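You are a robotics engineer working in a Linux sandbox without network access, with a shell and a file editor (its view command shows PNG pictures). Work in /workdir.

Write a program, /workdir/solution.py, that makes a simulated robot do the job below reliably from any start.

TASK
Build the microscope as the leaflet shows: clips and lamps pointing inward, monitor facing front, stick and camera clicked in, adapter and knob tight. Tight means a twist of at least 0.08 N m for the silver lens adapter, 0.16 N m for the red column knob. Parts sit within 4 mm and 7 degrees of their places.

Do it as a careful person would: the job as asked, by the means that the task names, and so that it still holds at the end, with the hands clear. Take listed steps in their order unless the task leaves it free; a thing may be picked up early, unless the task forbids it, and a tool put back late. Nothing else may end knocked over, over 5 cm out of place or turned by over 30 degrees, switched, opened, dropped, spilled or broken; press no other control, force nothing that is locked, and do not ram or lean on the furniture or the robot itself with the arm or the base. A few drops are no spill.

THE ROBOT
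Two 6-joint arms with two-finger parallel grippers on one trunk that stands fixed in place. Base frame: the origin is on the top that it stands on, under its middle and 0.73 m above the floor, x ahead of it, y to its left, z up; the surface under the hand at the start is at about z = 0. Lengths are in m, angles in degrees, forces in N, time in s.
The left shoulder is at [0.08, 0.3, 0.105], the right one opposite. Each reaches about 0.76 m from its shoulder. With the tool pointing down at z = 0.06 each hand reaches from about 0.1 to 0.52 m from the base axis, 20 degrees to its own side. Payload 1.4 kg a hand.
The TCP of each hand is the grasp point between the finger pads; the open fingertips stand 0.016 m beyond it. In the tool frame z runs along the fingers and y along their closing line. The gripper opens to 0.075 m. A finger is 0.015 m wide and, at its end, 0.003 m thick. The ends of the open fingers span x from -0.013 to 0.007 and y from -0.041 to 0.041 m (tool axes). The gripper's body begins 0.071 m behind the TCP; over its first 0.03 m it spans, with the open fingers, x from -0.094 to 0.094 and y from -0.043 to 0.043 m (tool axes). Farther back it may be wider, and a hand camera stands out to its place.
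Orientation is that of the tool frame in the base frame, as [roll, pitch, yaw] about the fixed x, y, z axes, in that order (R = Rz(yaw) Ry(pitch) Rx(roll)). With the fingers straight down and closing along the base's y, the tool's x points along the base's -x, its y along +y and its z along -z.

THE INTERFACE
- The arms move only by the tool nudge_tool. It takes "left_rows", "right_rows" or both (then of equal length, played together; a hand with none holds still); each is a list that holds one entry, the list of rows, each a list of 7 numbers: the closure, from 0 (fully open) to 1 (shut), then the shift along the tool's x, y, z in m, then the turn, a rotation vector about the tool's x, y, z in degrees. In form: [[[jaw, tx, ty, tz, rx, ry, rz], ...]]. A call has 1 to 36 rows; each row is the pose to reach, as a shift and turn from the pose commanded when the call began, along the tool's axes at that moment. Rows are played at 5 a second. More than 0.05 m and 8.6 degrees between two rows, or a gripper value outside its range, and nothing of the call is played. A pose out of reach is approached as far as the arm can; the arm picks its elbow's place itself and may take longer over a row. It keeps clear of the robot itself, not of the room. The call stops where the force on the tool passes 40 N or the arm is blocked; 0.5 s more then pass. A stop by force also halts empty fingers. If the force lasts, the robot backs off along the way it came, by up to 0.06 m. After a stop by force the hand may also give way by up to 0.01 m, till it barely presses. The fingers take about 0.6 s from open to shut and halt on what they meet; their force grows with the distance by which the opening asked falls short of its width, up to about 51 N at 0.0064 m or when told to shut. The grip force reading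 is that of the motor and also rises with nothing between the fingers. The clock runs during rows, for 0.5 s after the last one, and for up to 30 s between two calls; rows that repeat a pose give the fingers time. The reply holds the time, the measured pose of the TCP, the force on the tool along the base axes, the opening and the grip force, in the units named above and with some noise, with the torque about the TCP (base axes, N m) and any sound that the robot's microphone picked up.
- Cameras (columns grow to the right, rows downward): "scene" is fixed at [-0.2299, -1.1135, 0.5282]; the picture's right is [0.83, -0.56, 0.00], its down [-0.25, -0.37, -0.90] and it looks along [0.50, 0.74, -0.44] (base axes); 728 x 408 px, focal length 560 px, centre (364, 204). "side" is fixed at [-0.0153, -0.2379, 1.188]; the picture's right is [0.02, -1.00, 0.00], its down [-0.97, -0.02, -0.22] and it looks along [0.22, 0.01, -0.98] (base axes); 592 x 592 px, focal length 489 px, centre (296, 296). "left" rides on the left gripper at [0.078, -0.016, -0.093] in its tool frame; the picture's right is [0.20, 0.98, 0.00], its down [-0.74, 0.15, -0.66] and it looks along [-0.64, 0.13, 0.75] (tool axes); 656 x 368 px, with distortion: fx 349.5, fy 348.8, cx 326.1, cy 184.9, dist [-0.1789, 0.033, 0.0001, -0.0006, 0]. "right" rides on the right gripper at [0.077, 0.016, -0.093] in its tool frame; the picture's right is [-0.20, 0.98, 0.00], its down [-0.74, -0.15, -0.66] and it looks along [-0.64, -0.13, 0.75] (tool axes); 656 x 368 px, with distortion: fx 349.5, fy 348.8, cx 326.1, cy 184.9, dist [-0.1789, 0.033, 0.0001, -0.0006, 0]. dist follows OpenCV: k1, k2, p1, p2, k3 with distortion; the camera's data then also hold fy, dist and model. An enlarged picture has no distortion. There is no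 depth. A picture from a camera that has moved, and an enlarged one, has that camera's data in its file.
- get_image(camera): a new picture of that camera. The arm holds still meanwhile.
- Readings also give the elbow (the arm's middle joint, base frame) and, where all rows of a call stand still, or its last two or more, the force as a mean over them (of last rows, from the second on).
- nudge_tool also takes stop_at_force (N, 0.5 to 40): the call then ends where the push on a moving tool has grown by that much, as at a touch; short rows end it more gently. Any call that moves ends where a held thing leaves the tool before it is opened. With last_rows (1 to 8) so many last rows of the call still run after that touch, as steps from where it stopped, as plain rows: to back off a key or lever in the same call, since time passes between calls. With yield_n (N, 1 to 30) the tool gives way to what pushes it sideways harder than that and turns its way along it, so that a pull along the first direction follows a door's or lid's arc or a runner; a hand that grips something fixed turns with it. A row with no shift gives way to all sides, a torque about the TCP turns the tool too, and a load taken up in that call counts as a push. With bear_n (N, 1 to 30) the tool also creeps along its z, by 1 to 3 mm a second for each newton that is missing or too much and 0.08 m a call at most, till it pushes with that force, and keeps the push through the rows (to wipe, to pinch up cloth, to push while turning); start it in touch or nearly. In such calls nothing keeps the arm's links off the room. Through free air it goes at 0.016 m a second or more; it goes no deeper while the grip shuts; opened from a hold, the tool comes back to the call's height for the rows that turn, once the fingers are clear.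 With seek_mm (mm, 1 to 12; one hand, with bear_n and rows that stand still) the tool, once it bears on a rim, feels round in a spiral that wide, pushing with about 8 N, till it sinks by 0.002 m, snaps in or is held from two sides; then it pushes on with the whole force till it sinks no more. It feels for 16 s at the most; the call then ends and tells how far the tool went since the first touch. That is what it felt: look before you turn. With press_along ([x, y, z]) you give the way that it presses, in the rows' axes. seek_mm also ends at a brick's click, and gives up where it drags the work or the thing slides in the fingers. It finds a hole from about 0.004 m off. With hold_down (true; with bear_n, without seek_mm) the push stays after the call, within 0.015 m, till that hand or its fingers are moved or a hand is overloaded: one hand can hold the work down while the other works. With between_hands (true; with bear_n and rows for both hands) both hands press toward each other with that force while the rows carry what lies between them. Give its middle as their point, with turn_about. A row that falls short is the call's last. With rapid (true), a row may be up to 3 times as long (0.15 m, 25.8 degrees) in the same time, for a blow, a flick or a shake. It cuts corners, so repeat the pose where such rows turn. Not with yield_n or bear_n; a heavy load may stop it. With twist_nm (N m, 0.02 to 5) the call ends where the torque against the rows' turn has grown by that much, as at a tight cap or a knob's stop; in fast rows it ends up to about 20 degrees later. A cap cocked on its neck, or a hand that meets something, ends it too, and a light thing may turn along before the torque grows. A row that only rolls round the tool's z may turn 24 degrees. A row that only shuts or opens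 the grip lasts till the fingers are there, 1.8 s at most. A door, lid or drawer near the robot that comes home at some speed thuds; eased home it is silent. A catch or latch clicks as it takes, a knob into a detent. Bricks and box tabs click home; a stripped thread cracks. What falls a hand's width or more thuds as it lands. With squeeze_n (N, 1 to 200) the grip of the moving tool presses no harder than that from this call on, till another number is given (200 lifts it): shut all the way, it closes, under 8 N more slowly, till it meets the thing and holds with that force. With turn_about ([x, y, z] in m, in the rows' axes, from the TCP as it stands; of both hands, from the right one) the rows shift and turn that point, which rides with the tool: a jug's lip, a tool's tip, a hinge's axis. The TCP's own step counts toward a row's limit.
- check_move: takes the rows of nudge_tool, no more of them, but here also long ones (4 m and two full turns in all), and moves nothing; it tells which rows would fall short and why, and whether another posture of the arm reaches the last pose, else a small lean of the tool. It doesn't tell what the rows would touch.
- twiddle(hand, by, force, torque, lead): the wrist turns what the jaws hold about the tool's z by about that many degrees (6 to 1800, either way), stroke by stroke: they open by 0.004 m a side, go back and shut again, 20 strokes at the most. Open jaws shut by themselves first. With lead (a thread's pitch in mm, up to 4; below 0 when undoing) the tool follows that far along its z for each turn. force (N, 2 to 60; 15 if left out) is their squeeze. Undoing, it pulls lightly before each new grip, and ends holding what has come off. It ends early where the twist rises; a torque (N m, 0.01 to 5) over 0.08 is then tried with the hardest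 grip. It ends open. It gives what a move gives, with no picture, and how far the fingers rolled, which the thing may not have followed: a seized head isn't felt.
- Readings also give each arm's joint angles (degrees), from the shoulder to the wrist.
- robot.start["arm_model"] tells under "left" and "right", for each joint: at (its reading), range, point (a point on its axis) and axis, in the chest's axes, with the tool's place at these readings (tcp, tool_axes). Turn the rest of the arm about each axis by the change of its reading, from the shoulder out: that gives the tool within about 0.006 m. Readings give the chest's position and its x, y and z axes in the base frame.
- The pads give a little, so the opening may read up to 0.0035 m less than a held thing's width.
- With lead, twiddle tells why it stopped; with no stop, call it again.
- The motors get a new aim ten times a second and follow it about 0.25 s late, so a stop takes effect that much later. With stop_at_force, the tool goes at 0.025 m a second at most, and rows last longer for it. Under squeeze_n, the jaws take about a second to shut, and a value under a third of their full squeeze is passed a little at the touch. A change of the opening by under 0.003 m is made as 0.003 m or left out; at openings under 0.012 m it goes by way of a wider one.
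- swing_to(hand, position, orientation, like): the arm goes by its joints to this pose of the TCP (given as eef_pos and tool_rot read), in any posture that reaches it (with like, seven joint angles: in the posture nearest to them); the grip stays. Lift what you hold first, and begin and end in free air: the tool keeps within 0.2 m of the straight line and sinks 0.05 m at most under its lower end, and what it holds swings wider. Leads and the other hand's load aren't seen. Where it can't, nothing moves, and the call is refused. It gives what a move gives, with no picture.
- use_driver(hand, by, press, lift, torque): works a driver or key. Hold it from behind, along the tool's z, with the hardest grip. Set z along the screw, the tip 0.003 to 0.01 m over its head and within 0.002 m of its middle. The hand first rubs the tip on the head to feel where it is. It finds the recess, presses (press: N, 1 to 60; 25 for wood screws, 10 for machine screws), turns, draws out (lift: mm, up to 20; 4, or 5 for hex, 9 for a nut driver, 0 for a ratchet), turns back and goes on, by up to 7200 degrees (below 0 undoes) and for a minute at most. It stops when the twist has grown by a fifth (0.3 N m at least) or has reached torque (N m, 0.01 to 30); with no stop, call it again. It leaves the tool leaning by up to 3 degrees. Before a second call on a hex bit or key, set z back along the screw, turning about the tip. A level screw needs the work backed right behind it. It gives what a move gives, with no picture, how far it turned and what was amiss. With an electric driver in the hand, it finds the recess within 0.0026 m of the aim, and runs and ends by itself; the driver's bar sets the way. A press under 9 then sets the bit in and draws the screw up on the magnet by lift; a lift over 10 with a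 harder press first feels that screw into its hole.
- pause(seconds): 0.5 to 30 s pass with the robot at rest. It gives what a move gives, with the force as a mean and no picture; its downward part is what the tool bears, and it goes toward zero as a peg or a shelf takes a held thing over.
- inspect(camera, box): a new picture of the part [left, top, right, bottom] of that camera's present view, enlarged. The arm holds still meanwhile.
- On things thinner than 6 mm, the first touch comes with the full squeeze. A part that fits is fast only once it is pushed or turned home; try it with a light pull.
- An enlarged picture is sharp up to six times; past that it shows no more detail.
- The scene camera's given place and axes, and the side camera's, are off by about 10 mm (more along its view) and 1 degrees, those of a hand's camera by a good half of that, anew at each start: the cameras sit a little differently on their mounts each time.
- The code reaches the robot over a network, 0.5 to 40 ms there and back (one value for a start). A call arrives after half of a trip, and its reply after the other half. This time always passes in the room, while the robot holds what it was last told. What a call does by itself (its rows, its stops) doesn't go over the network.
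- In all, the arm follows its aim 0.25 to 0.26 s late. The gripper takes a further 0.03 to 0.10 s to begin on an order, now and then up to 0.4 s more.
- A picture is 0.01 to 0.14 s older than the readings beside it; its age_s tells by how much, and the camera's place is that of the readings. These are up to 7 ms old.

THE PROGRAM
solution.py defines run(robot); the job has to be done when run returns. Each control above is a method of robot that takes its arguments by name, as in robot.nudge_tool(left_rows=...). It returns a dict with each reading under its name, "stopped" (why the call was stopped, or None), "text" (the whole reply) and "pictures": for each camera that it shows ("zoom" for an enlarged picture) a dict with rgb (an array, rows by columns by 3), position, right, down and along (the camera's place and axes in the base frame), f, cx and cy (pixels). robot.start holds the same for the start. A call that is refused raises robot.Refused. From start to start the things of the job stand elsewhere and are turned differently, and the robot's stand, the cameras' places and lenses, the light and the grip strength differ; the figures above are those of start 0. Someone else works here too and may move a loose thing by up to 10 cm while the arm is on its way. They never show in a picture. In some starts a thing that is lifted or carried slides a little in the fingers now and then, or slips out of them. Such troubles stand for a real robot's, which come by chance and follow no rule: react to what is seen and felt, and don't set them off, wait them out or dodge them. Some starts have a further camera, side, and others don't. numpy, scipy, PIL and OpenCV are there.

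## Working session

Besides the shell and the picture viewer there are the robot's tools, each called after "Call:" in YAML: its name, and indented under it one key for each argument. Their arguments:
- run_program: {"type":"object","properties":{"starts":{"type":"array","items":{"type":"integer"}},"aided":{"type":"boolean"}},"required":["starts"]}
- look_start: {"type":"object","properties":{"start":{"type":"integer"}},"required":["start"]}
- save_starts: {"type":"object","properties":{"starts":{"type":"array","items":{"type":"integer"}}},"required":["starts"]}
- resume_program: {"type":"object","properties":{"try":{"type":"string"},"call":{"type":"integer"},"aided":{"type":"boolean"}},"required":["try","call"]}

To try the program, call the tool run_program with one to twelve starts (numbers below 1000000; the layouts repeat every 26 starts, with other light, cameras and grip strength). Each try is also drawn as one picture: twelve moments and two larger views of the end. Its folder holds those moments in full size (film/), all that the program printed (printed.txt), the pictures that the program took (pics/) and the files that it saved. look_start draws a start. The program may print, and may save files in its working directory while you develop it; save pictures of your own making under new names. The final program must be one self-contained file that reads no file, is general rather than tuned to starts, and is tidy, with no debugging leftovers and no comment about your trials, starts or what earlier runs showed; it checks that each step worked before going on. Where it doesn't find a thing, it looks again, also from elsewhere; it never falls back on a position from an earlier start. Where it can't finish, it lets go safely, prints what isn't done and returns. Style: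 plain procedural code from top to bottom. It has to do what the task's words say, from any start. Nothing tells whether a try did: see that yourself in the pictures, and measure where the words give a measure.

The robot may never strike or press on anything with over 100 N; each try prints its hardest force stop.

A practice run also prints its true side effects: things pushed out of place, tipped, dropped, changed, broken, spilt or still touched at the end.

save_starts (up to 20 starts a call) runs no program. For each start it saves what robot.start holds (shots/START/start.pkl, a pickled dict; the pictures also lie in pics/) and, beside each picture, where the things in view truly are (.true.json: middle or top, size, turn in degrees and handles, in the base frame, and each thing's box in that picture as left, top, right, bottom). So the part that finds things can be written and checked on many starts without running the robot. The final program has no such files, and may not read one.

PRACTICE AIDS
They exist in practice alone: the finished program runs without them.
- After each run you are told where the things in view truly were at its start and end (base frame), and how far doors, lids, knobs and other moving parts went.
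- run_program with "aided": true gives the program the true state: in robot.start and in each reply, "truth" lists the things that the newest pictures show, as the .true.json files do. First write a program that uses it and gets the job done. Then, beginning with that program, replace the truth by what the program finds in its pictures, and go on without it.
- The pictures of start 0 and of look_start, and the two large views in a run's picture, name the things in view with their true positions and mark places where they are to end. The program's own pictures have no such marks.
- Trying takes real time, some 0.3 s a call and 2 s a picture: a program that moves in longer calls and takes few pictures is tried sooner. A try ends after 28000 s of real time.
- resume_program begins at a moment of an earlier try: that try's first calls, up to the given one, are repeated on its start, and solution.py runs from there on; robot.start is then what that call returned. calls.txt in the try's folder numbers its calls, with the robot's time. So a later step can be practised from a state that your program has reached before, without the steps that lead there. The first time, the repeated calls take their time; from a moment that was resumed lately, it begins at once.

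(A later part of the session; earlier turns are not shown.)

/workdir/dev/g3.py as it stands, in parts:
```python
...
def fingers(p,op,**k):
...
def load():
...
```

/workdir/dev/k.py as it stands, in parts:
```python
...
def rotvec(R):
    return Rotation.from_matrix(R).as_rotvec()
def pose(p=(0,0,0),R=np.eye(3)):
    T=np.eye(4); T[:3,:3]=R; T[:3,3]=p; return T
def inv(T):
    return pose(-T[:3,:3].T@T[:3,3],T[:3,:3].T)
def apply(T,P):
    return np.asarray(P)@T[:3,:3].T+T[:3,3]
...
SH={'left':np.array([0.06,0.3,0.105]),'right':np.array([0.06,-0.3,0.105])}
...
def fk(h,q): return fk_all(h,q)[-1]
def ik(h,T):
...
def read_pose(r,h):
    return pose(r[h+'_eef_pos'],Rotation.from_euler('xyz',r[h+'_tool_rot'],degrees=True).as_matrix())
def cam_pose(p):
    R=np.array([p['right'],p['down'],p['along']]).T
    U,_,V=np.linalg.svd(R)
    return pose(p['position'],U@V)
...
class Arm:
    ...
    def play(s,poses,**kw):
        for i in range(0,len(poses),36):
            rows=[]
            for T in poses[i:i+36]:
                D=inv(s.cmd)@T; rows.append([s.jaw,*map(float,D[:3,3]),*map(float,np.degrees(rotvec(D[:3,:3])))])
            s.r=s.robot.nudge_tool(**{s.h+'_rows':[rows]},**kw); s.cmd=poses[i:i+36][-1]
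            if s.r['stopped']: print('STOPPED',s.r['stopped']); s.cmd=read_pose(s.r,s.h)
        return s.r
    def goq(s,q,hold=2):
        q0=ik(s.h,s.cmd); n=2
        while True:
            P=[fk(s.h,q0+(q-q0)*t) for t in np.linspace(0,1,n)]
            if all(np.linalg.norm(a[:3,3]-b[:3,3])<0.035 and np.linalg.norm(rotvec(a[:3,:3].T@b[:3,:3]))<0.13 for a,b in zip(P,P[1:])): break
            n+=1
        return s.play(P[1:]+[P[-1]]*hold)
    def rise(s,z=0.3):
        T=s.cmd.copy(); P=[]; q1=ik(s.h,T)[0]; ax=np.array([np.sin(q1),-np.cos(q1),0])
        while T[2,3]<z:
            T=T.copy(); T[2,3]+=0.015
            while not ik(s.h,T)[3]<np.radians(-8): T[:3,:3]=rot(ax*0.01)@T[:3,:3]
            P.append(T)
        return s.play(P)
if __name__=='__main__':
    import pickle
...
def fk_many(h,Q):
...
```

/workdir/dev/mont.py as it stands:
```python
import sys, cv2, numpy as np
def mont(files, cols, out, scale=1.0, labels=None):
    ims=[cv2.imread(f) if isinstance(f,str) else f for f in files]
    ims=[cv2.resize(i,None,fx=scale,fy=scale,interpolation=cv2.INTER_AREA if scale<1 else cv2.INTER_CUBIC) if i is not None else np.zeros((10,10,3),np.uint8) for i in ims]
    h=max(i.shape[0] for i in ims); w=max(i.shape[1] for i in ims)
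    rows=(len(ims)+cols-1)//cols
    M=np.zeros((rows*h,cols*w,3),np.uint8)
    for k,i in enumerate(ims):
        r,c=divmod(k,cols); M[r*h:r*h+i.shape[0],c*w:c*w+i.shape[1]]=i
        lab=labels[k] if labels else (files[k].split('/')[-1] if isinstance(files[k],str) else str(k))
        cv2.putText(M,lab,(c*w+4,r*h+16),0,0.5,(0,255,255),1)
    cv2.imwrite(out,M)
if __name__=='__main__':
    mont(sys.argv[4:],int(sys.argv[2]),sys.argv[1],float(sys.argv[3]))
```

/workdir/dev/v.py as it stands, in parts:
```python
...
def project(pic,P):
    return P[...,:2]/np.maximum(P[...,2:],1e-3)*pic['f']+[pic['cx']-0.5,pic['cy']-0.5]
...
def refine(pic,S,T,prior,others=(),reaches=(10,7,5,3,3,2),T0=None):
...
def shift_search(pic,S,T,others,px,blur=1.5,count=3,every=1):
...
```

View /workdir/tmp/a.png

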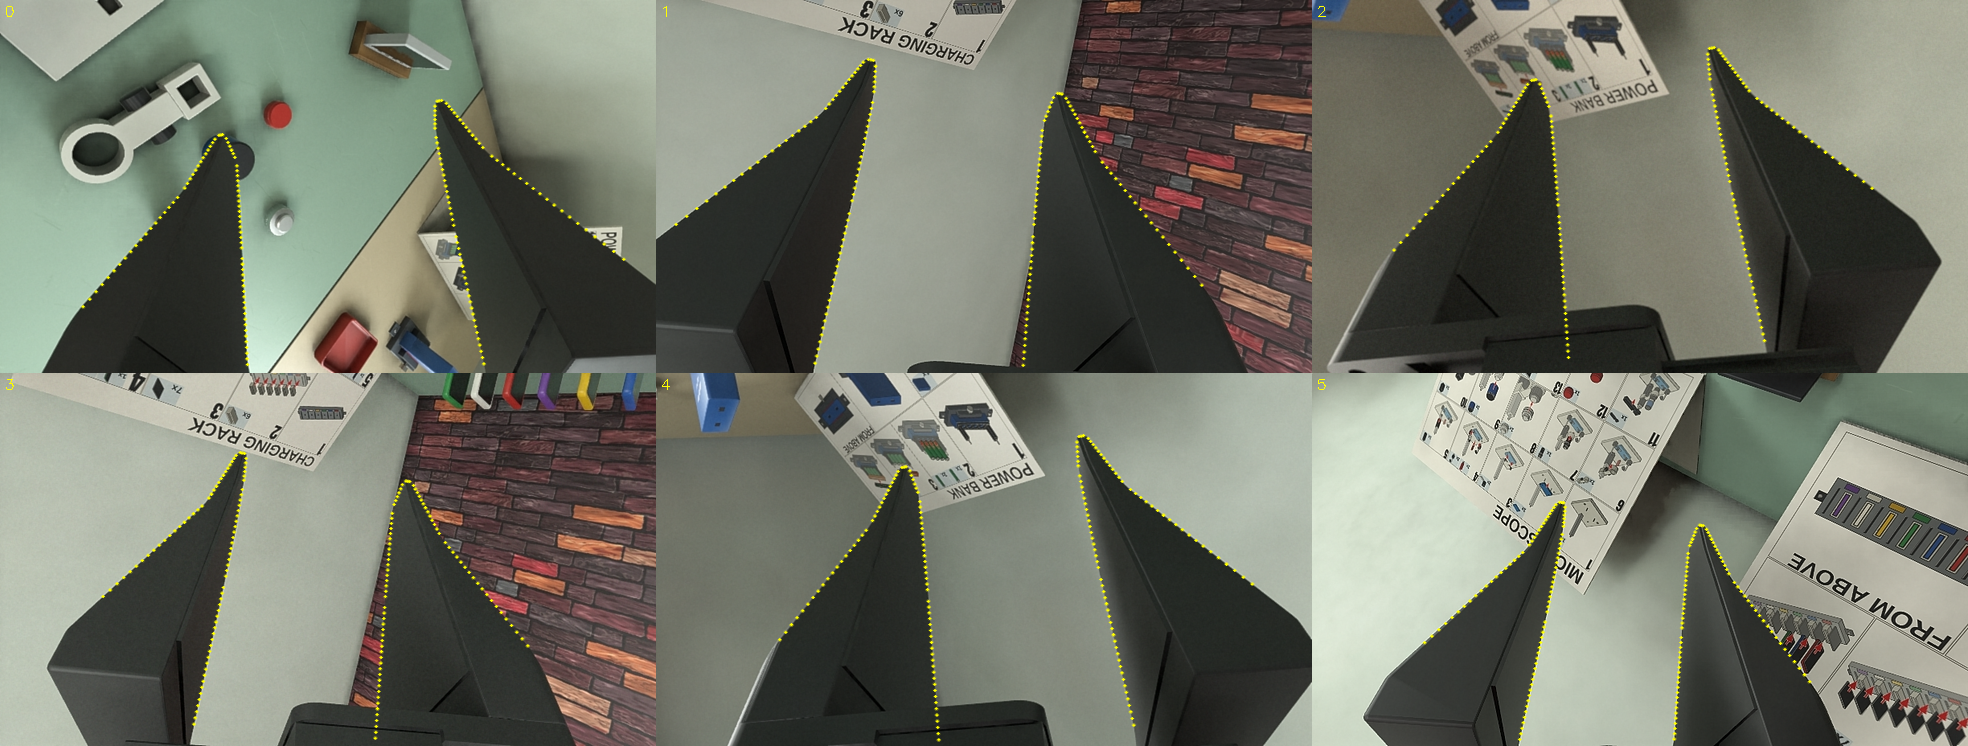

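```bash
cd /workdir/dev && cat > g4.py <<'E'
from g3 import *
p,_=pickle.load(open('/workdir/tmp/fing.pkl','rb')); S=fingers(p,75,step=0.001); prior=np.diag(1/np.array([.008]*3+[.006]*3)**2); E=[]
for s in range(26):
    d=pickle.load(open(f'/workdir/shots/{s}/start.pkl','rb'))
    for h in SH:
        pic=dict(d['pictures'][h]); K=np.array([[pic['f'],0,pic['cx']-.5],[0,pic['fy'],pic['cy']-.5],[0,0,1]]); K2=np.array([[pic['f'],0,pic['cx']-.5],[0,pic['f'],pic['cy']-.5],[0,0,1]])
        pic['rgb']=cv2.undistort(pic['rgb'],K,np.array(pic['dist']),None,K2); T0=inv(cam_pose(pic))@read_pose(d,h); best=(0,None)
        for dz in (-0.008,0,0.008):
            T1=pose((0,0,dz))@T0
            for dx,dy,mid in shift_search(pic,S,T1,(),50,2.5,2):
                T2,sc,H=refine(pic,S,pose((dx*mid[2],dy*mid[2],0))@T1,prior,reaches=(10,7,5,3,2),T0=T0)
                if sc>best[0]: best=(sc,T2)
        # camera error in the tool frame
        X=inv(best[1]); X0=inv(T0); E.append(np.r_[best[0],(X[:3,3]-X0[:3,3])*1000,np.degrees(rotvec(X[:3,:3]@X0[:3,:3].T)),X[:3,3]*1000,X0[:3,3]*1000])
E=np.array(E); print(E[:12].round(2)); E=E[E[:,0]>0.5]; print(len(E),E.mean(0),E.std(0))
E
time python3 g4.py
```

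```text
[[   0.75    0.99    0.04    4.39   -0.2     0.06   -0.19   78.55  -15.71  -89.16   77.56  -15.75  -93.55]
 [   0.82   -3.66    2.4    -1.36    0.68    0.17   -0.55   73.35   18.65  -94.99   77.01   16.25  -93.63]
 [   0.73   -4.52   -1.45    7.55   -0.09    0.11   -0.06   73.12  -17.61  -86.26   77.65  -16.16  -93.81]
 [   0.67   -2.9    -1.64   -4.89    0.32    0.15   -0.11   74.93   14.05  -98.37   77.83   15.69  -93.48]
 [   0.83   -0.58   -5.     -1.35    0.08   -0.15    0.21   76.53  -20.79  -95.     77.11  -15.79  -93.66]
 [   0.85    5.3    -2.78   -5.76    0.12   -0.56   -0.4    82.21   13.28  -99.47   76.91   16.06  -93.72]
 [   0.83    1.83    3.19    9.31   -0.02    0.17   -0.2    79.28  -13.13  -84.4    77.45  -16.32  -93.72]
 [   0.79   -5.99    2.15    0.07    0.76    0.15   -0.47   71.61   18.27  -93.31   77.6    16.12  -93.39]
 [   0.82    2.75   -6.42   -2.04   -0.11   -0.29   -0.     80.17  -21.84  -96.13   77.42  -15.42  -94.09]
 [   0.81   -3.73    4.65    8.2     0.05   -0.1     0.15   73.84   21.14  -85.51   77.57   16.49  -93.71]
 [   0.76   12.82   -0.55  -14.09   -0.08   -0.01   -0.05   87.89  -15.94 -104.77   75.08  -15.39  -90.68]
 [   0.8    -0.84   -1.48    7.52    1.02    0.11   -0.24   76.88   14.6   -86.06   77.72   16.08  -93.58]]
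52 [  0.7889  -0.1141  -0.6781  -2.0485  -0.0453   0.1073  -0.0834  77.282   -0.5422 -95.4314  77.3961   0.1359 -93.3829] [ 0.0531  5.243   3.465   6.5228  0.3303  0.2593  0.2615  4.8565 17.7174  6.0842  0.8715 15.9933  0.9566]
real	0m6.698s
user	0m6.308s
sys	0m0.642s
```

```bash
cd /workdir
cat > solution.py <<'E'
import sys, pickle
sys.path.insert(0,'/workdir/dev')
from k import *
from scipy.spatial.transform import Rotation
def run(robot):
    log=[]
    A={h:Arm(robot,h) for h in SH}
    for a in A.values(): a.rise(0.3)
    a=A['right']; h='right'
    X=inv(read_pose(robot.start,h))@cam_pose(robot.start['pictures'][h])
    def rec(name,q,pic=True):
        z=robot.inspect(camera=h,box=[300,100,400,160])['pictures']['zoom'] if pic else None
        log.append(dict(name=name,cmd=q.copy(),r={k:v for k,v in a.r.items() if k not in('pictures','truth','arm_model')},fine=ik(h,cam_pose(z)@inv(X)) if pic else None))
    q0=np.radians([-50,5,10,-35,15,20.])
    a.goq(q0,2)
    T=fk(h,q0); a.r=robot.swing_to(hand=h,position=T[:3,3].tolist(),orientation=Rotation.from_matrix(T[:3,:3]).as_euler('xyz',degrees=True).tolist()); a.cmd=T; print(a.r['text']); rec('swing',q0)
    q=q0.copy(); step=np.radians([0.1,0.1,0.1,0.2,0.2,0.2])
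    for s in [1]*12+[-1]*20+[1]*14:
        q=q+s*step; a.play([fk(h,q)]*2); rec('step',q)
    for s in (5,-10,10,-10,10,-20,20,-5):
        q=q+s*step; a.play([fk(h,q)]*2); rec('jump',q); a.play([fk(h,q)]*8); rec('wait',q)
    for s in (10,-10,3,-3,1,1):
        q=q+s*step; a.play([fk(h,q+step*k) for k in (8,8,-7,-7,6,6,-5,-5,4,4,-3,-3,2,2,-1,-1,0,0)]); rec('dither',q)
    pickle.dump(log,open('log.pkl','wb'))
E
python3 - <<'E'
import sys; sys.path.insert(0,'dev')
from k import *
print(fk('right',np.radians([-50,5,10,-35,15,20.])))
import pickle
log,th=pickle.load(open('/workdir/runs/006_start5/log.pkl','rb'))
for l in log[:71:7]:
    p=l['pic']; print(l['name'],p['rgb'].shape,p['f'],p['cx'],p['cy'],p['right'],p['position'],(inv(read_pose(l['r'],l['hand']))@cam_pose(p))[:3,2], [k for k in p])
E
```

```text
[[-0.2951  0.9554  0.0141  0.2554]
 [ 0.8656  0.2735 -0.4194 -0.5771]
 [-0.4046 -0.1116 -0.9077  0.1243]
 [ 0.      0.      0.      1.    ]]
base (373, 656, 3) 347.1 426.8 194.5 [0.858  0.1166 0.5001] [ 0.1845 -0.0985  0.3774] [-0.6429 -0.1348  0.754 ] ['position', 'right', 'down', 'along', 'f', 'cx', 'cy', 'age_s', 'rgb']
base (373, 656, 3) 345.4 424.0 234.3 [0.835  0.0537 0.5476] [ 0.1755 -0.1363  0.3774] [-0.6422 -0.1344  0.7546] ['position', 'right', 'down', 'along', 'f', 'cx', 'cy', 'age_s', 'rgb']
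base (373, 656, 3) 332.8 406.0 189.0 [ 0.8494 -0.0008  0.5278] [ 0.1731 -0.1295  0.3654] [-0.6431 -0.134   0.754 ] ['position', 'right', 'down', 'along', 'f', 'cx', 'cy', 'age_s', 'rgb']
base (373, 656, 3) 345.6 424.9 205.7 [0.7825 0.3089 0.5405] [ 0.1363 -0.1148  0.3652] [-0.6425 -0.135   0.7543] ['position', 'right', 'down', 'along', 'f', 'cx', 'cy', 'age_s', 'rgb']
stage clip (373, 656, 3) 1565.9 660.6 312.1 [0.1487 0.7789 0.6091] [ 0.0374 -0.13    0.3578] [-0.6432 -0.1346  0.7538] ['position', 'right', 'down', 'along', 'f', 'cx', 'cy', 'age_s', 'rgb']
spot lamp2 (373, 656, 3) 892.0 308.3 302.0 [ 0.9482 -0.3103  0.0686] [ 0.2984 -0.2197  0.418 ] [-0.6422 -0.1337  0.7548] ['position', 'right', 'down', 'along', 'f', 'cx', 'cy', 'age_s', 'rgb']
focus arm (373, 656, 3) 565.2 483.5 269.1 [ 0.0285 -0.9523  0.3038] [ 0.2377 -0.4003  0.3923] [-0.6432 -0.1336  0.7539] ['position', 'right', 'down', 'along', 'f', 'cx', 'cy', 'age_s', 'rgb']
grey monitor bracket (373, 656, 3) 694.1 143.6 216.9 [-0.5484  0.3168 -0.7739] [ 0.198  -0.4826  0.3786] [-0.6429 -0.1331  0.7543] ['position', 'right', 'down', 'along', 'f', 'cx', 'cy', 'age_s', 'rgb']
red memory stick (373, 656, 3) 1282.6 522.5 306.8 [0.7375 0.2986 0.6058] [ 0.1595 -0.1047  0.374 ] [-0.6436 -0.1345  0.7534] ['position', 'right', 'down', 'along', 'f', 'cx', 'cy', 'age_s', 'rgb']
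red column knob (373, 656, 3) 1690.8 547.5 352.5 [ 0.7531 -0.3341  0.5667] [ 0.278  -0.2553  0.3649] [-0.6431 -0.1345  0.7538] ['position', 'right', 'down', 'along', 'f', 'cx', 'cy', 'age_s', 'rgb']
fingers (373, 656, 3) 350.2 320.7 148.1 [ 0.6141 -0.4891  0.6194] [ 0.2304 -0.3432  0.3659] [-0.643  -0.1336  0.7541] ['position', 'right', 'down', 'along', 'f', 'cx', 'cy', 'age_s', 'rgb']
```

```bash
cd /workdir && sed -i 's/q0=np.radians(\[-50,5,10,-35,15,20.\])/q0=np.radians([-55,-5,7,-27,15,20.])/' solution.py && python3 - <<'E'
import sys; sys.path.insert(0,'dev')
from k import *
print(fk('right',np.radians([-55,-5,7,-27,15,20.])))
E
```

```text
[[-0.1964  0.9803  0.0221  0.2129]
 [ 0.8565  0.1825 -0.4828 -0.568 ]
 [-0.4774 -0.0759 -0.8754  0.1858]
 [ 0.      0.      0.      1.    ]]
```

Call:
run_program:
  starts: [15,3]

```text
start 15: the program ran to its end; ended at 103 s after 141 calls; force stops 0; side effects: none; picture: runs/010_start15/film.png
truly, at the start (base frame, m): blue stage plate middle [0.192, -0.135, 0.005], turned -53.0 degrees; stage clip middle [0.268, -0.028, 0.007], turned -100.0 degrees; spot lamp middle [0.328, -0.021, 0.051], turned 3.0 degrees; stage clip middle [0.214, 0.028, 0.007], turned -59.0 degrees; spot lamp middle [0.331, -0.081, 0.051], turned 3.0 degrees; long column sleeve middle [0.399, -0.144, 0.039], turned -97.0 degrees; short column sleeve middle [0.391, -0.028, 0.023], turned -76.0 degrees; focus arm middle [0.226, -0.49, 0.014], turned -100.0 degrees; zoom lens middle [0.229, -0.574, 0.046], turned -82.0 degrees; grey monitor bracket middle [0.393, -0.548, 0.011], turned -87.0 degrees; small monitor middle [0.482, -0.644, 0.045], turned -57.0 degrees; red memory stick middle [0.324, -0.139, 0.031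], turned -87.0 degrees; silver lens adapter middle [0.122, -0.582, 0.012], turned -100.0 degrees; blue camera middle [0.3, -0.601, 0.021], turned -68.0 degrees; red column knob middle [0.184, -0.663, 0.009], turned -115.0 degrees; white dock middle [0.36, 0.295, 0.026], turned -90.0 degrees
truly, at the end (base frame, m): blue stage plate middle [0.192, -0.135, 0.005], turned -53.0 degrees; stage clip middle [0.268, -0.028, 0.007], turned -100.0 degrees; spot lamp middle [0.328, -0.021, 0.051], turned 3.0 degrees; stage clip middle [0.214, 0.028, 0.007], turned -59.0 degrees; spot lamp middle [0.331, -0.081, 0.051], turned 3.0 degrees; long column sleeve middle [0.399, -0.144, 0.039], turned -97.0 degrees; short column sleeve middle [0.391, -0.028, 0.023], turned -76.0 degrees; focus arm middle [0.226, -0.49, 0.014], turned -100.0 degrees; zoom lens middle [0.229, -0.574, 0.046], turned -82.0 degrees; grey monitor bracket middle [0.393, -0.548, 0.011], turned -87.0 degrees; small monitor middle [0.482, -0.644, 0.045], turned -57.0 degrees; red memory stick middle [0.324, -0.139, 0.031], turned -87.0 degrees; silver lens adapter middle [0.122, -0.582, 0.012], turned -100.0 degrees; blue camera middle [0.3, -0.601, 0.021], turned -68.0 degrees; red column knob middle [0.184, -0.663, 0.009], turned -115.0 degrees; white dock middle [0.36, 0.295, 0.026], turned -90.0 degrees
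time_s: 9.9
left_eef_pos: [0.3995, 0.295, 0.3011]
left_tool_rot: [-179.3, 33.2, -180.0]
left_contact_force: [2.5, 0.5, 2.9]
left_wrist_torque: [-0.02, 0.02, -0.01]
left_opening: 0.075
left_gripper_force: 0.1
left_joint angles: [0.6, 6.3, 0.0, 58.5, 82.1, 89.6, 0.5]
left_elbow: [0.109, 0.299, 0.367]
right_eef_pos: [0.2144, -0.5684, 0.1835]
right_tool_rot: [-175.3, 27.9, 103.5]
right_contact_force: [1.3, -1.3, 0.5]
right_wrist_torque: [0.04, -0.04, 0.07]
right_opening: 0.075
right_gripper_force: 0.1
right_joint angles: [-55.1, -4.5, 0.0, 96.9, 62.9, 104.3, 19.5]
right_elbow: [0.0601, -0.299, 0.3681]
chest position: [-0.0001, -0.0, 0.1051]
chest axes: [[1.0, 0.0, 0.0], [0.0, 1.0, 0.0], [0.0, 0.0, 1.0]]

start 3: the program ran to its end; ended at 104 s after 141 calls; force stops 0; side effects: none; picture: runs/010_start3/film.png
truly, at the start (base frame, m): blue stage plate middle [0.163, -0.124, 0.005], turned -101.0 degrees; stage clip middle [0.233, -0.123, 0.007], turned -100.0 degrees; spot lamp middle [0.303, -0.034, 0.051], turned 15.0 degrees; stage clip middle [0.174, -0.027, 0.007], turned -89.0 degrees; spot lamp middle [0.319, -0.092, 0.051], turned 15.0 degrees; long column sleeve middle [0.408, -0.277, 0.039], turned -99.0 degrees; short column sleeve middle [0.413, -0.061, 0.023], turned -95.0 degrees; focus arm middle [0.26, -0.49, 0.014], turned -89.0 degrees; zoom lens middle [0.144, -0.607, 0.046], turned -117.0 degrees; grey monitor bracket middle [0.472, -0.533, 0.011], turned -112.0 degrees; small monitor middle [0.484, -0.701, 0.045], turned -61.0 degrees; red memory stick middle [0.324, -0.151, 0.031], turned -75.0 degrees; silver lens adapter middle [0.181, -0.714, 0.012], turned -66.0 degrees; blue camera middle [0.283, -0.584, 0.021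], turned -79.0 degrees; red column knob middle [0.212, -0.586, 0.009], turned -95.0 degrees; white dock middle [0.36, 0.295, 0.026], turned -90.0 degrees
truly, at the end (base frame, m): blue stage plate middle [0.163, -0.124, 0.005], turned -101.0 degrees; stage clip middle [0.233, -0.123, 0.007], turned -100.0 degrees; spot lamp middle [0.303, -0.034, 0.051], turned 15.0 degrees; stage clip middle [0.174, -0.027, 0.007], turned -89.0 degrees; spot lamp middle [0.319, -0.092, 0.051], turned 15.0 degrees; long column sleeve middle [0.408, -0.277, 0.039], turned -99.0 degrees; short column sleeve middle [0.413, -0.061, 0.023], turned -95.0 degrees; focus arm middle [0.26, -0.49, 0.014], turned -89.0 degrees; zoom lens middle [0.144, -0.607, 0.046], turned -117.0 degrees; grey monitor bracket middle [0.472, -0.533, 0.011], turned -112.0 degrees; small monitor middle [0.484, -0.701, 0.045], turned -61.0 degrees; red memory stick middle [0.324, -0.151, 0.031], turned -75.0 degrees; silver lens adapter middle [0.181, -0.714, 0.012], turned -66.0 degrees; blue camera middle [0.283, -0.584, 0.021], turned -79.0 degrees; red column knob middle [0.212, -0.586, 0.009], turned -95.0 degrees; white dock middle [0.36, 0.295, 0.026], turned -90.0 degrees
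time_s: 10.0
left_eef_pos: [0.3965, 0.2949, 0.2962]
left_tool_rot: [-179.1, 32.6, -179.9]
left_contact_force: [3.4, 0.9, 3.7]
left_wrist_torque: [-0.04, 0.06, -0.01]
left_opening: 0.0751
left_gripper_force: 0.1
left_joint angles: [0.5, 5.3, 0.0, 60.7, 81.4, 89.4, 0.5]
left_elbow: [0.1049, 0.2998, 0.3681]
right_eef_pos: [0.2141, -0.5681, 0.1845]
right_tool_rot: [-174.8, 28.0, 103.5]
right_contact_force: [0.8, -2.1, 2.0]
right_wrist_torque: [0.05, 0.04, 0.06]
right_opening: 0.0751
right_gripper_force: 0.0
right_joint angles: [-54.8, -4.5, 0.0, 96.7, 63.2, 104.9, 19.7]
right_elbow: [0.06, -0.2999, 0.368]
chest position: [-0.0001, -0.0001, 0.1052]
chest axes: [[1.0, 0.0, 0.0], [0.0, 1.0, 0.0], [0.0, 0.0, 1.0]]
```

```bash
cd /workdir/dev && python3 -c "import matplotlib; print(matplotlib.__version__)"; cat > m1.py <<'E'
from k import *
import pickle,cv2,sys
AX=np.array([(0,0,1),(0,1,0),(0,1,0),(0,1,0),(-1,0,0),(0,0,-1.)])
def plot(series,w=620,h=250):
    im=np.full((h,w,3),255,np.uint8); a=np.concatenate(series); lo,hi=a.min(),a.max(); n=len(series[0])
    for v in np.arange(np.ceil(lo*2)/2,hi,0.5):
        y=int(h-10-(v-lo)/(hi-lo)*(h-20)); cv2.line(im,(0,y),(w,y),(220,220,220)); cv2.putText(im,f'{v:.1f}',(0,y),0,0.35,(0,0,0))
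    for s,c in zip(series,[(0,0,0),(0,0,255),(255,0,0),(0,150,0)]):
        P=np.c_[30+np.arange(len(s))*(w-40)/n,h-10-(s-lo)/(hi-lo)*(h-20)].astype(np.int32); cv2.polylines(im,[P],False,c,1,cv2.LINE_AA)
        for p in P: cv2.circle(im,tuple(map(int,p)),2,c,-1)
    return im
if __name__=='__main__':
  L=[pickle.load(open(f'/workdir/runs/010_start{s}/log.pkl','rb')) for s in (15,3)]
  C=np.degrees([l['cmd'] for l in L[0]]); F=[np.degrees([l['fine'] for l in log]) for log in L]
  ims=[plot([C[:,j]-C[0,j],F[0][:,j]-C[0,j],F[1][:,j]-C[0,j]]) for j in range(6)]
  cv2.imwrite('/workdir/tmp/a.png',np.vstack([np.hstack(ims[:3]),np.hstack(ims[3:])]))
  for log,f in zip(L,F):
    tau=[]
    for l in log:
        A=fk_many('right',l['fine'][None])[0]; a=np.einsum('kij,kj->ki',A[:6,:3,:3],AX)
        tau.append(np.cross(a,A[6,:3,3]-A[:6,:3,3])@l['r']['right_contact_force']+a@l['r']['right_wrist_torque'])
    tau=np.array(tau); lag=np.radians(C-f)
    for j in range(6):
        k=np.polyfit(lag[:,j],tau[:,j],1); print(j,k,np.std(tau[:,j]-np.polyval(k,lag[:,j])).round(3),np.std(tau[:,j]).round(3))
E
python3 m1.py
```

```text
0 [-19.5115  -0.0254] 0.18 0.201
1 [-35.385    0.1351] 0.244 0.365
2 [-49.9759  -0.0875] 0.505 0.572
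3 [-23.5681  -0.0352] 0.258 0.302
4 [8.7905 0.0064] 0.091 0.111
5 [-4.263  -0.0083] 0.045 0.05
0 [-42.3488   0.1036] 0.211 0.282
1 [-29.9593  -0.0005] 0.254 0.337
2 [-59.538    0.0918] 0.434 0.553
3 [-9.7854  0.0099] 0.304 0.312
4 [14.3197 -0.0101] 0.133 0.162
5 [-6.5265  0.0119] 0.054 0.066Traceback (most recent call last):
  File "<string>", line 1, in <module>
    import matplotlib; print(matplotlib.__version__)
    ^^^^^^^^^^^^^^^^^
ModuleNotFoundError: No module named 'matplotlib'
```

View /workdir/tmp/a.png

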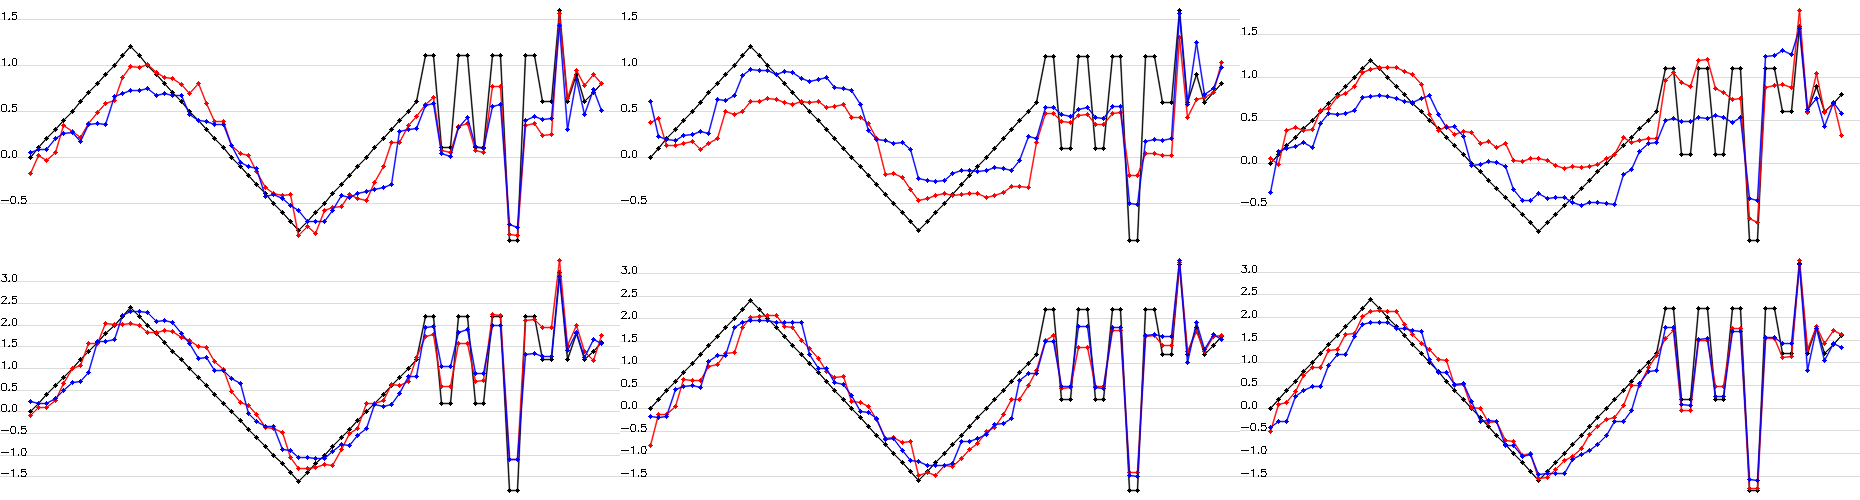

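```bash
cd /workdir
cd dev && python3 - <<'E'
import pickle,cv2,numpy as np
from mont import mont
ims=[]
for s in range(26):
    d=pickle.load(open(f'/workdir/shots/{s}/start.pkl','rb'))
    ims.append(d['pictures']['right' if s%2 else 'left']['rgb'][...,::-1].copy())
mont(ims[:24],6,'/workdir/tmp/a.png',0.45)
E
```

```text
(no output)
```

View /workdir/tmp/a.png

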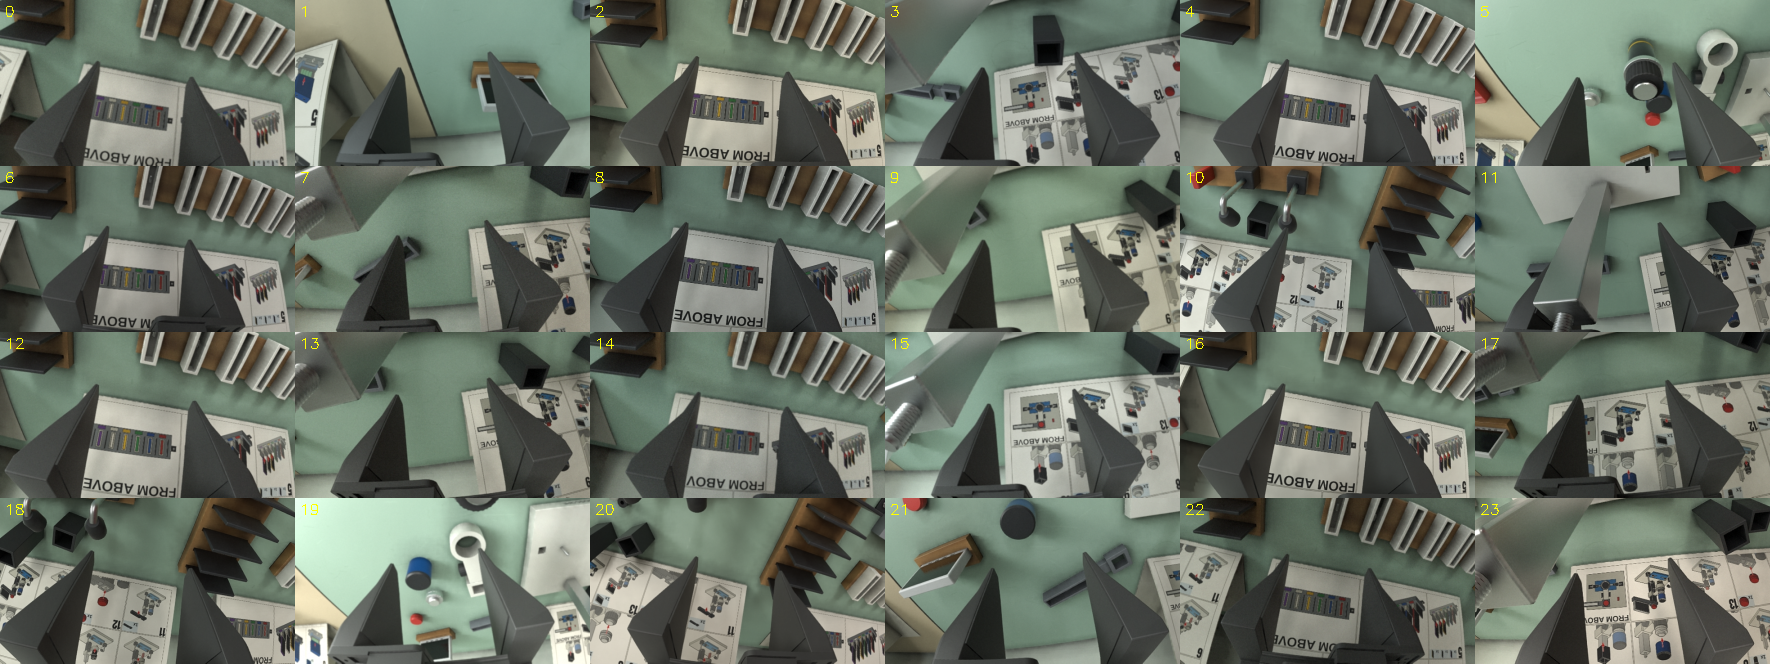

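```bash
cd /workdir/dev && cat > o1.py <<'E'
from v import *
import pickle,json
from mont import mont
def ortho(pic,xs,ys,z=0):
    P=np.stack([*np.meshgrid(xs,ys,indexing='ij'),np.full((len(xs),len(ys)),z)],-1)
    u=project(pic,apply(inv(cam_pose(pic)),P)).astype(np.float32)
    return cv2.remap(pic['rgb'][...,::-1],u[...,0],u[...,1],cv2.INTER_LINEAR)
ims=[]
for s in (0,1,3,5,10,11,18,19,20,21,22,23):
    d=pickle.load(open(f'/workdir/shots/{s}/start.pkl','rb'))
    xs=np.arange(0.8,-0.05,-0.0025); ys=np.arange(0.7,-0.85,-0.0025); im=ortho(d['pictures']['side'],xs,ys)
    for x in np.arange(0,0.8,0.1):
        for y in np.arange(-0.8,0.7,0.1): cv2.circle(im,(int((0.7-y)/0.0025),int((0.8-x)/0.0025)),1,(0,0,255),-1)
    ims.append(im)
mont(ims,3,'/workdir/tmp/a.png',labels=[str(s) for s in (0,1,3,5,10,11,18,19,20,21,22,23)])
E
python3 o1.py; python3 - <<'E'
import json
for s in range(26):
    import glob
    f=glob.glob(f'/workdir/shots/{s}/pics/*side.true.json')[0]; T=json.load(open(f))
    T=T if isinstance(T,list) else T.get('things',T)
    print(s,[(t['name'][:5],round(t['centre'][0],2),round(t['centre'][1],2),round(t['yaw'])) for t in T if t['name'] in('red memory stick','spot lamp','white dock','small monitor')])
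E
```

```text
0 [('spot ', 0.33, -0.02, -1), ('spot ', 0.33, -0.08, -1), ('small', 0.44, -0.75, -110), ('red m', 0.32, -0.14, -91), ('white', 0.36, 0.29, -90)]
1 [('spot ', 0.3, 0.52, 13), ('spot ', 0.32, 0.46, 14), ('small', 0.5, -0.21, -100), ('red m', 0.32, 0.4, -76)]
2 [('spot ', 0.29, -0.02, -2), ('spot ', 0.29, -0.08, -2), ('small', 0.5, -0.58, -99), ('red m', 0.28, -0.14, -92), ('white', 0.36, 0.29, -90)]
3 [('spot ', 0.3, -0.03, 15), ('spot ', 0.32, -0.09, 15), ('small', 0.48, -0.7, -61), ('red m', 0.32, -0.15, -75), ('white', 0.36, 0.29, -90)]
4 [('spot ', 0.34, -0.01, -12), ('spot ', 0.33, -0.07, -12), ('small', 0.51, -0.59, -62), ('red m', 0.3, -0.13, -102), ('white', 0.36, 0.29, -90)]
5 [('spot ', 0.39, -0.01, -1), ('spot ', 0.38, -0.07, -1), ('small', 0.53, -0.58, -56), ('red m', 0.37, -0.13, -91), ('white', 0.41, 0.34, -90)]
6 [('spot ', 0.3, -0.04, 12), ('spot ', 0.31, -0.09, 12), ('small', 0.41, -0.73, -71), ('red m', 0.31, -0.15, -78), ('white', 0.36, 0.29, -90)]
7 [('spot ', 0.31, -0.05, -2), ('spot ', 0.31, -0.11, -2), ('small', 0.5, -0.66, -74), ('red m', 0.3, -0.17, -92), ('white', 0.36, 0.29, -90)]
8 [('spot ', 0.32, -0.02, 0), ('spot ', 0.32, -0.08, 0), ('small', 0.43, -0.71, -61), ('red m', 0.31, -0.14, -90), ('white', 0.36, 0.29, -90)]
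9 [('spot ', 0.32, -0.05, -8), ('spot ', 0.32, -0.11, -8), ('small', 0.47, -0.62, -61), ('red m', 0.3, -0.17, -98), ('white', 0.36, 0.29, -90)]
10 [('spot ', 0.39, 0.25, 1), ('spot ', 0.39, 0.19, 1), ('small', 0.55, -0.42, -75), ('red m', 0.38, 0.14, -89)]
11 [('spot ', 0.35, -0.05, 16), ('spot ', 0.37, -0.1, 16), ('small', 0.43, -0.75, -122), ('red m', 0.37, -0.16, -74), ('white', 0.41, 0.29, -90)]
12 [('spot ', 0.33, -0.01, 5), ('spot ', 0.34, -0.07, 5), ('small', 0.38, -0.72, -112), ('red m', 0.33, -0.13, -85), ('white', 0.36, 0.29, -90)]
13 [('spot ', 0.33, -0.06, -3), ('spot ', 0.33, -0.12, -3), ('small', 0.47, -0.73, -111), ('red m', 0.32, -0.17, -93), ('white', 0.36, 0.29, -90)]
14 [('spot ', 0.33, -0.04, -14), ('spot ', 0.32, -0.1, -14), ('small', 0.5, -0.72, -118), ('red m', 0.29, -0.16, -104), ('white', 0.36, 0.29, -90)]
15 [('spot ', 0.33, -0.02, 3), ('spot ', 0.33, -0.08, 3), ('small', 0.48, -0.64, -57), ('red m', 0.32, -0.14, -87), ('white', 0.36, 0.29, -90)]
16 [('spot ', 0.33, -0.04, 4), ('spot ', 0.34, -0.1, 4), ('small', 0.49, -0.61, -99), ('red m', 0.33, -0.16, -86), ('white', 0.36, 0.29, -90)]
17 [('spot ', 0.31, -0.05, 1), ('spot ', 0.31, -0.11, 1), ('small', 0.48, -0.6, -105), ('red m', 0.3, -0.17, -89), ('white', 0.36, 0.29, -90)]
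18 [('spot ', 0.38, 0.25, 1), ('spot ', 0.38, 0.19, 1), ('small', 0.52, -0.38, -82), ('red m', 0.37, 0.13, -89)]
19 [('spot ', 0.34, -0.02, -15), ('spot ', 0.32, -0.08, -15), ('small', 0.51, -0.65, -77), ('red m', 0.3, -0.14, -105), ('white', 0.36, 0.29, -90)]
20 [('spot ', 0.34, 0.24, 5), ('spot ', 0.35, 0.18, 5), ('small', 0.57, -0.4, -80), ('red m', 0.34, 0.12, -85)]
21 [('spot ', 0.39, 0.23, -15), ('spot ', 0.38, 0.18, -15), ('small', 0.41, -0.45, -87), ('red m', 0.35, 0.12, -105)]
22 [('spot ', 0.32, -0.01, 13), ('spot ', 0.33, -0.07, 13), ('small', 0.42, -0.73, -115), ('red m', 0.33, -0.13, -77), ('white', 0.36, 0.29, -90)]
23 [('spot ', 0.33, -0.03, 4), ('spot ', 0.34, -0.09, 4), ('small', 0.49, -0.68, -117), ('red m', 0.33, -0.14, -86), ('white', 0.36, 0.29, -90)]
24 [('spot ', 0.34, -0.06, -1), ('spot ', 0.34, -0.12, -1), ('small', 0.39, -0.76, -97), ('red m', 0.33, -0.18, -91), ('white', 0.36, 0.29, -90)]
25 [('spot ', 0.32, -0.03, -9), ('spot ', 0.31, -0.09, -9), ('small', 0.44, -0.75, -79), ('red m', 0.29, -0.15, -99), ('white', 0.36, 0.29, -90)]
```

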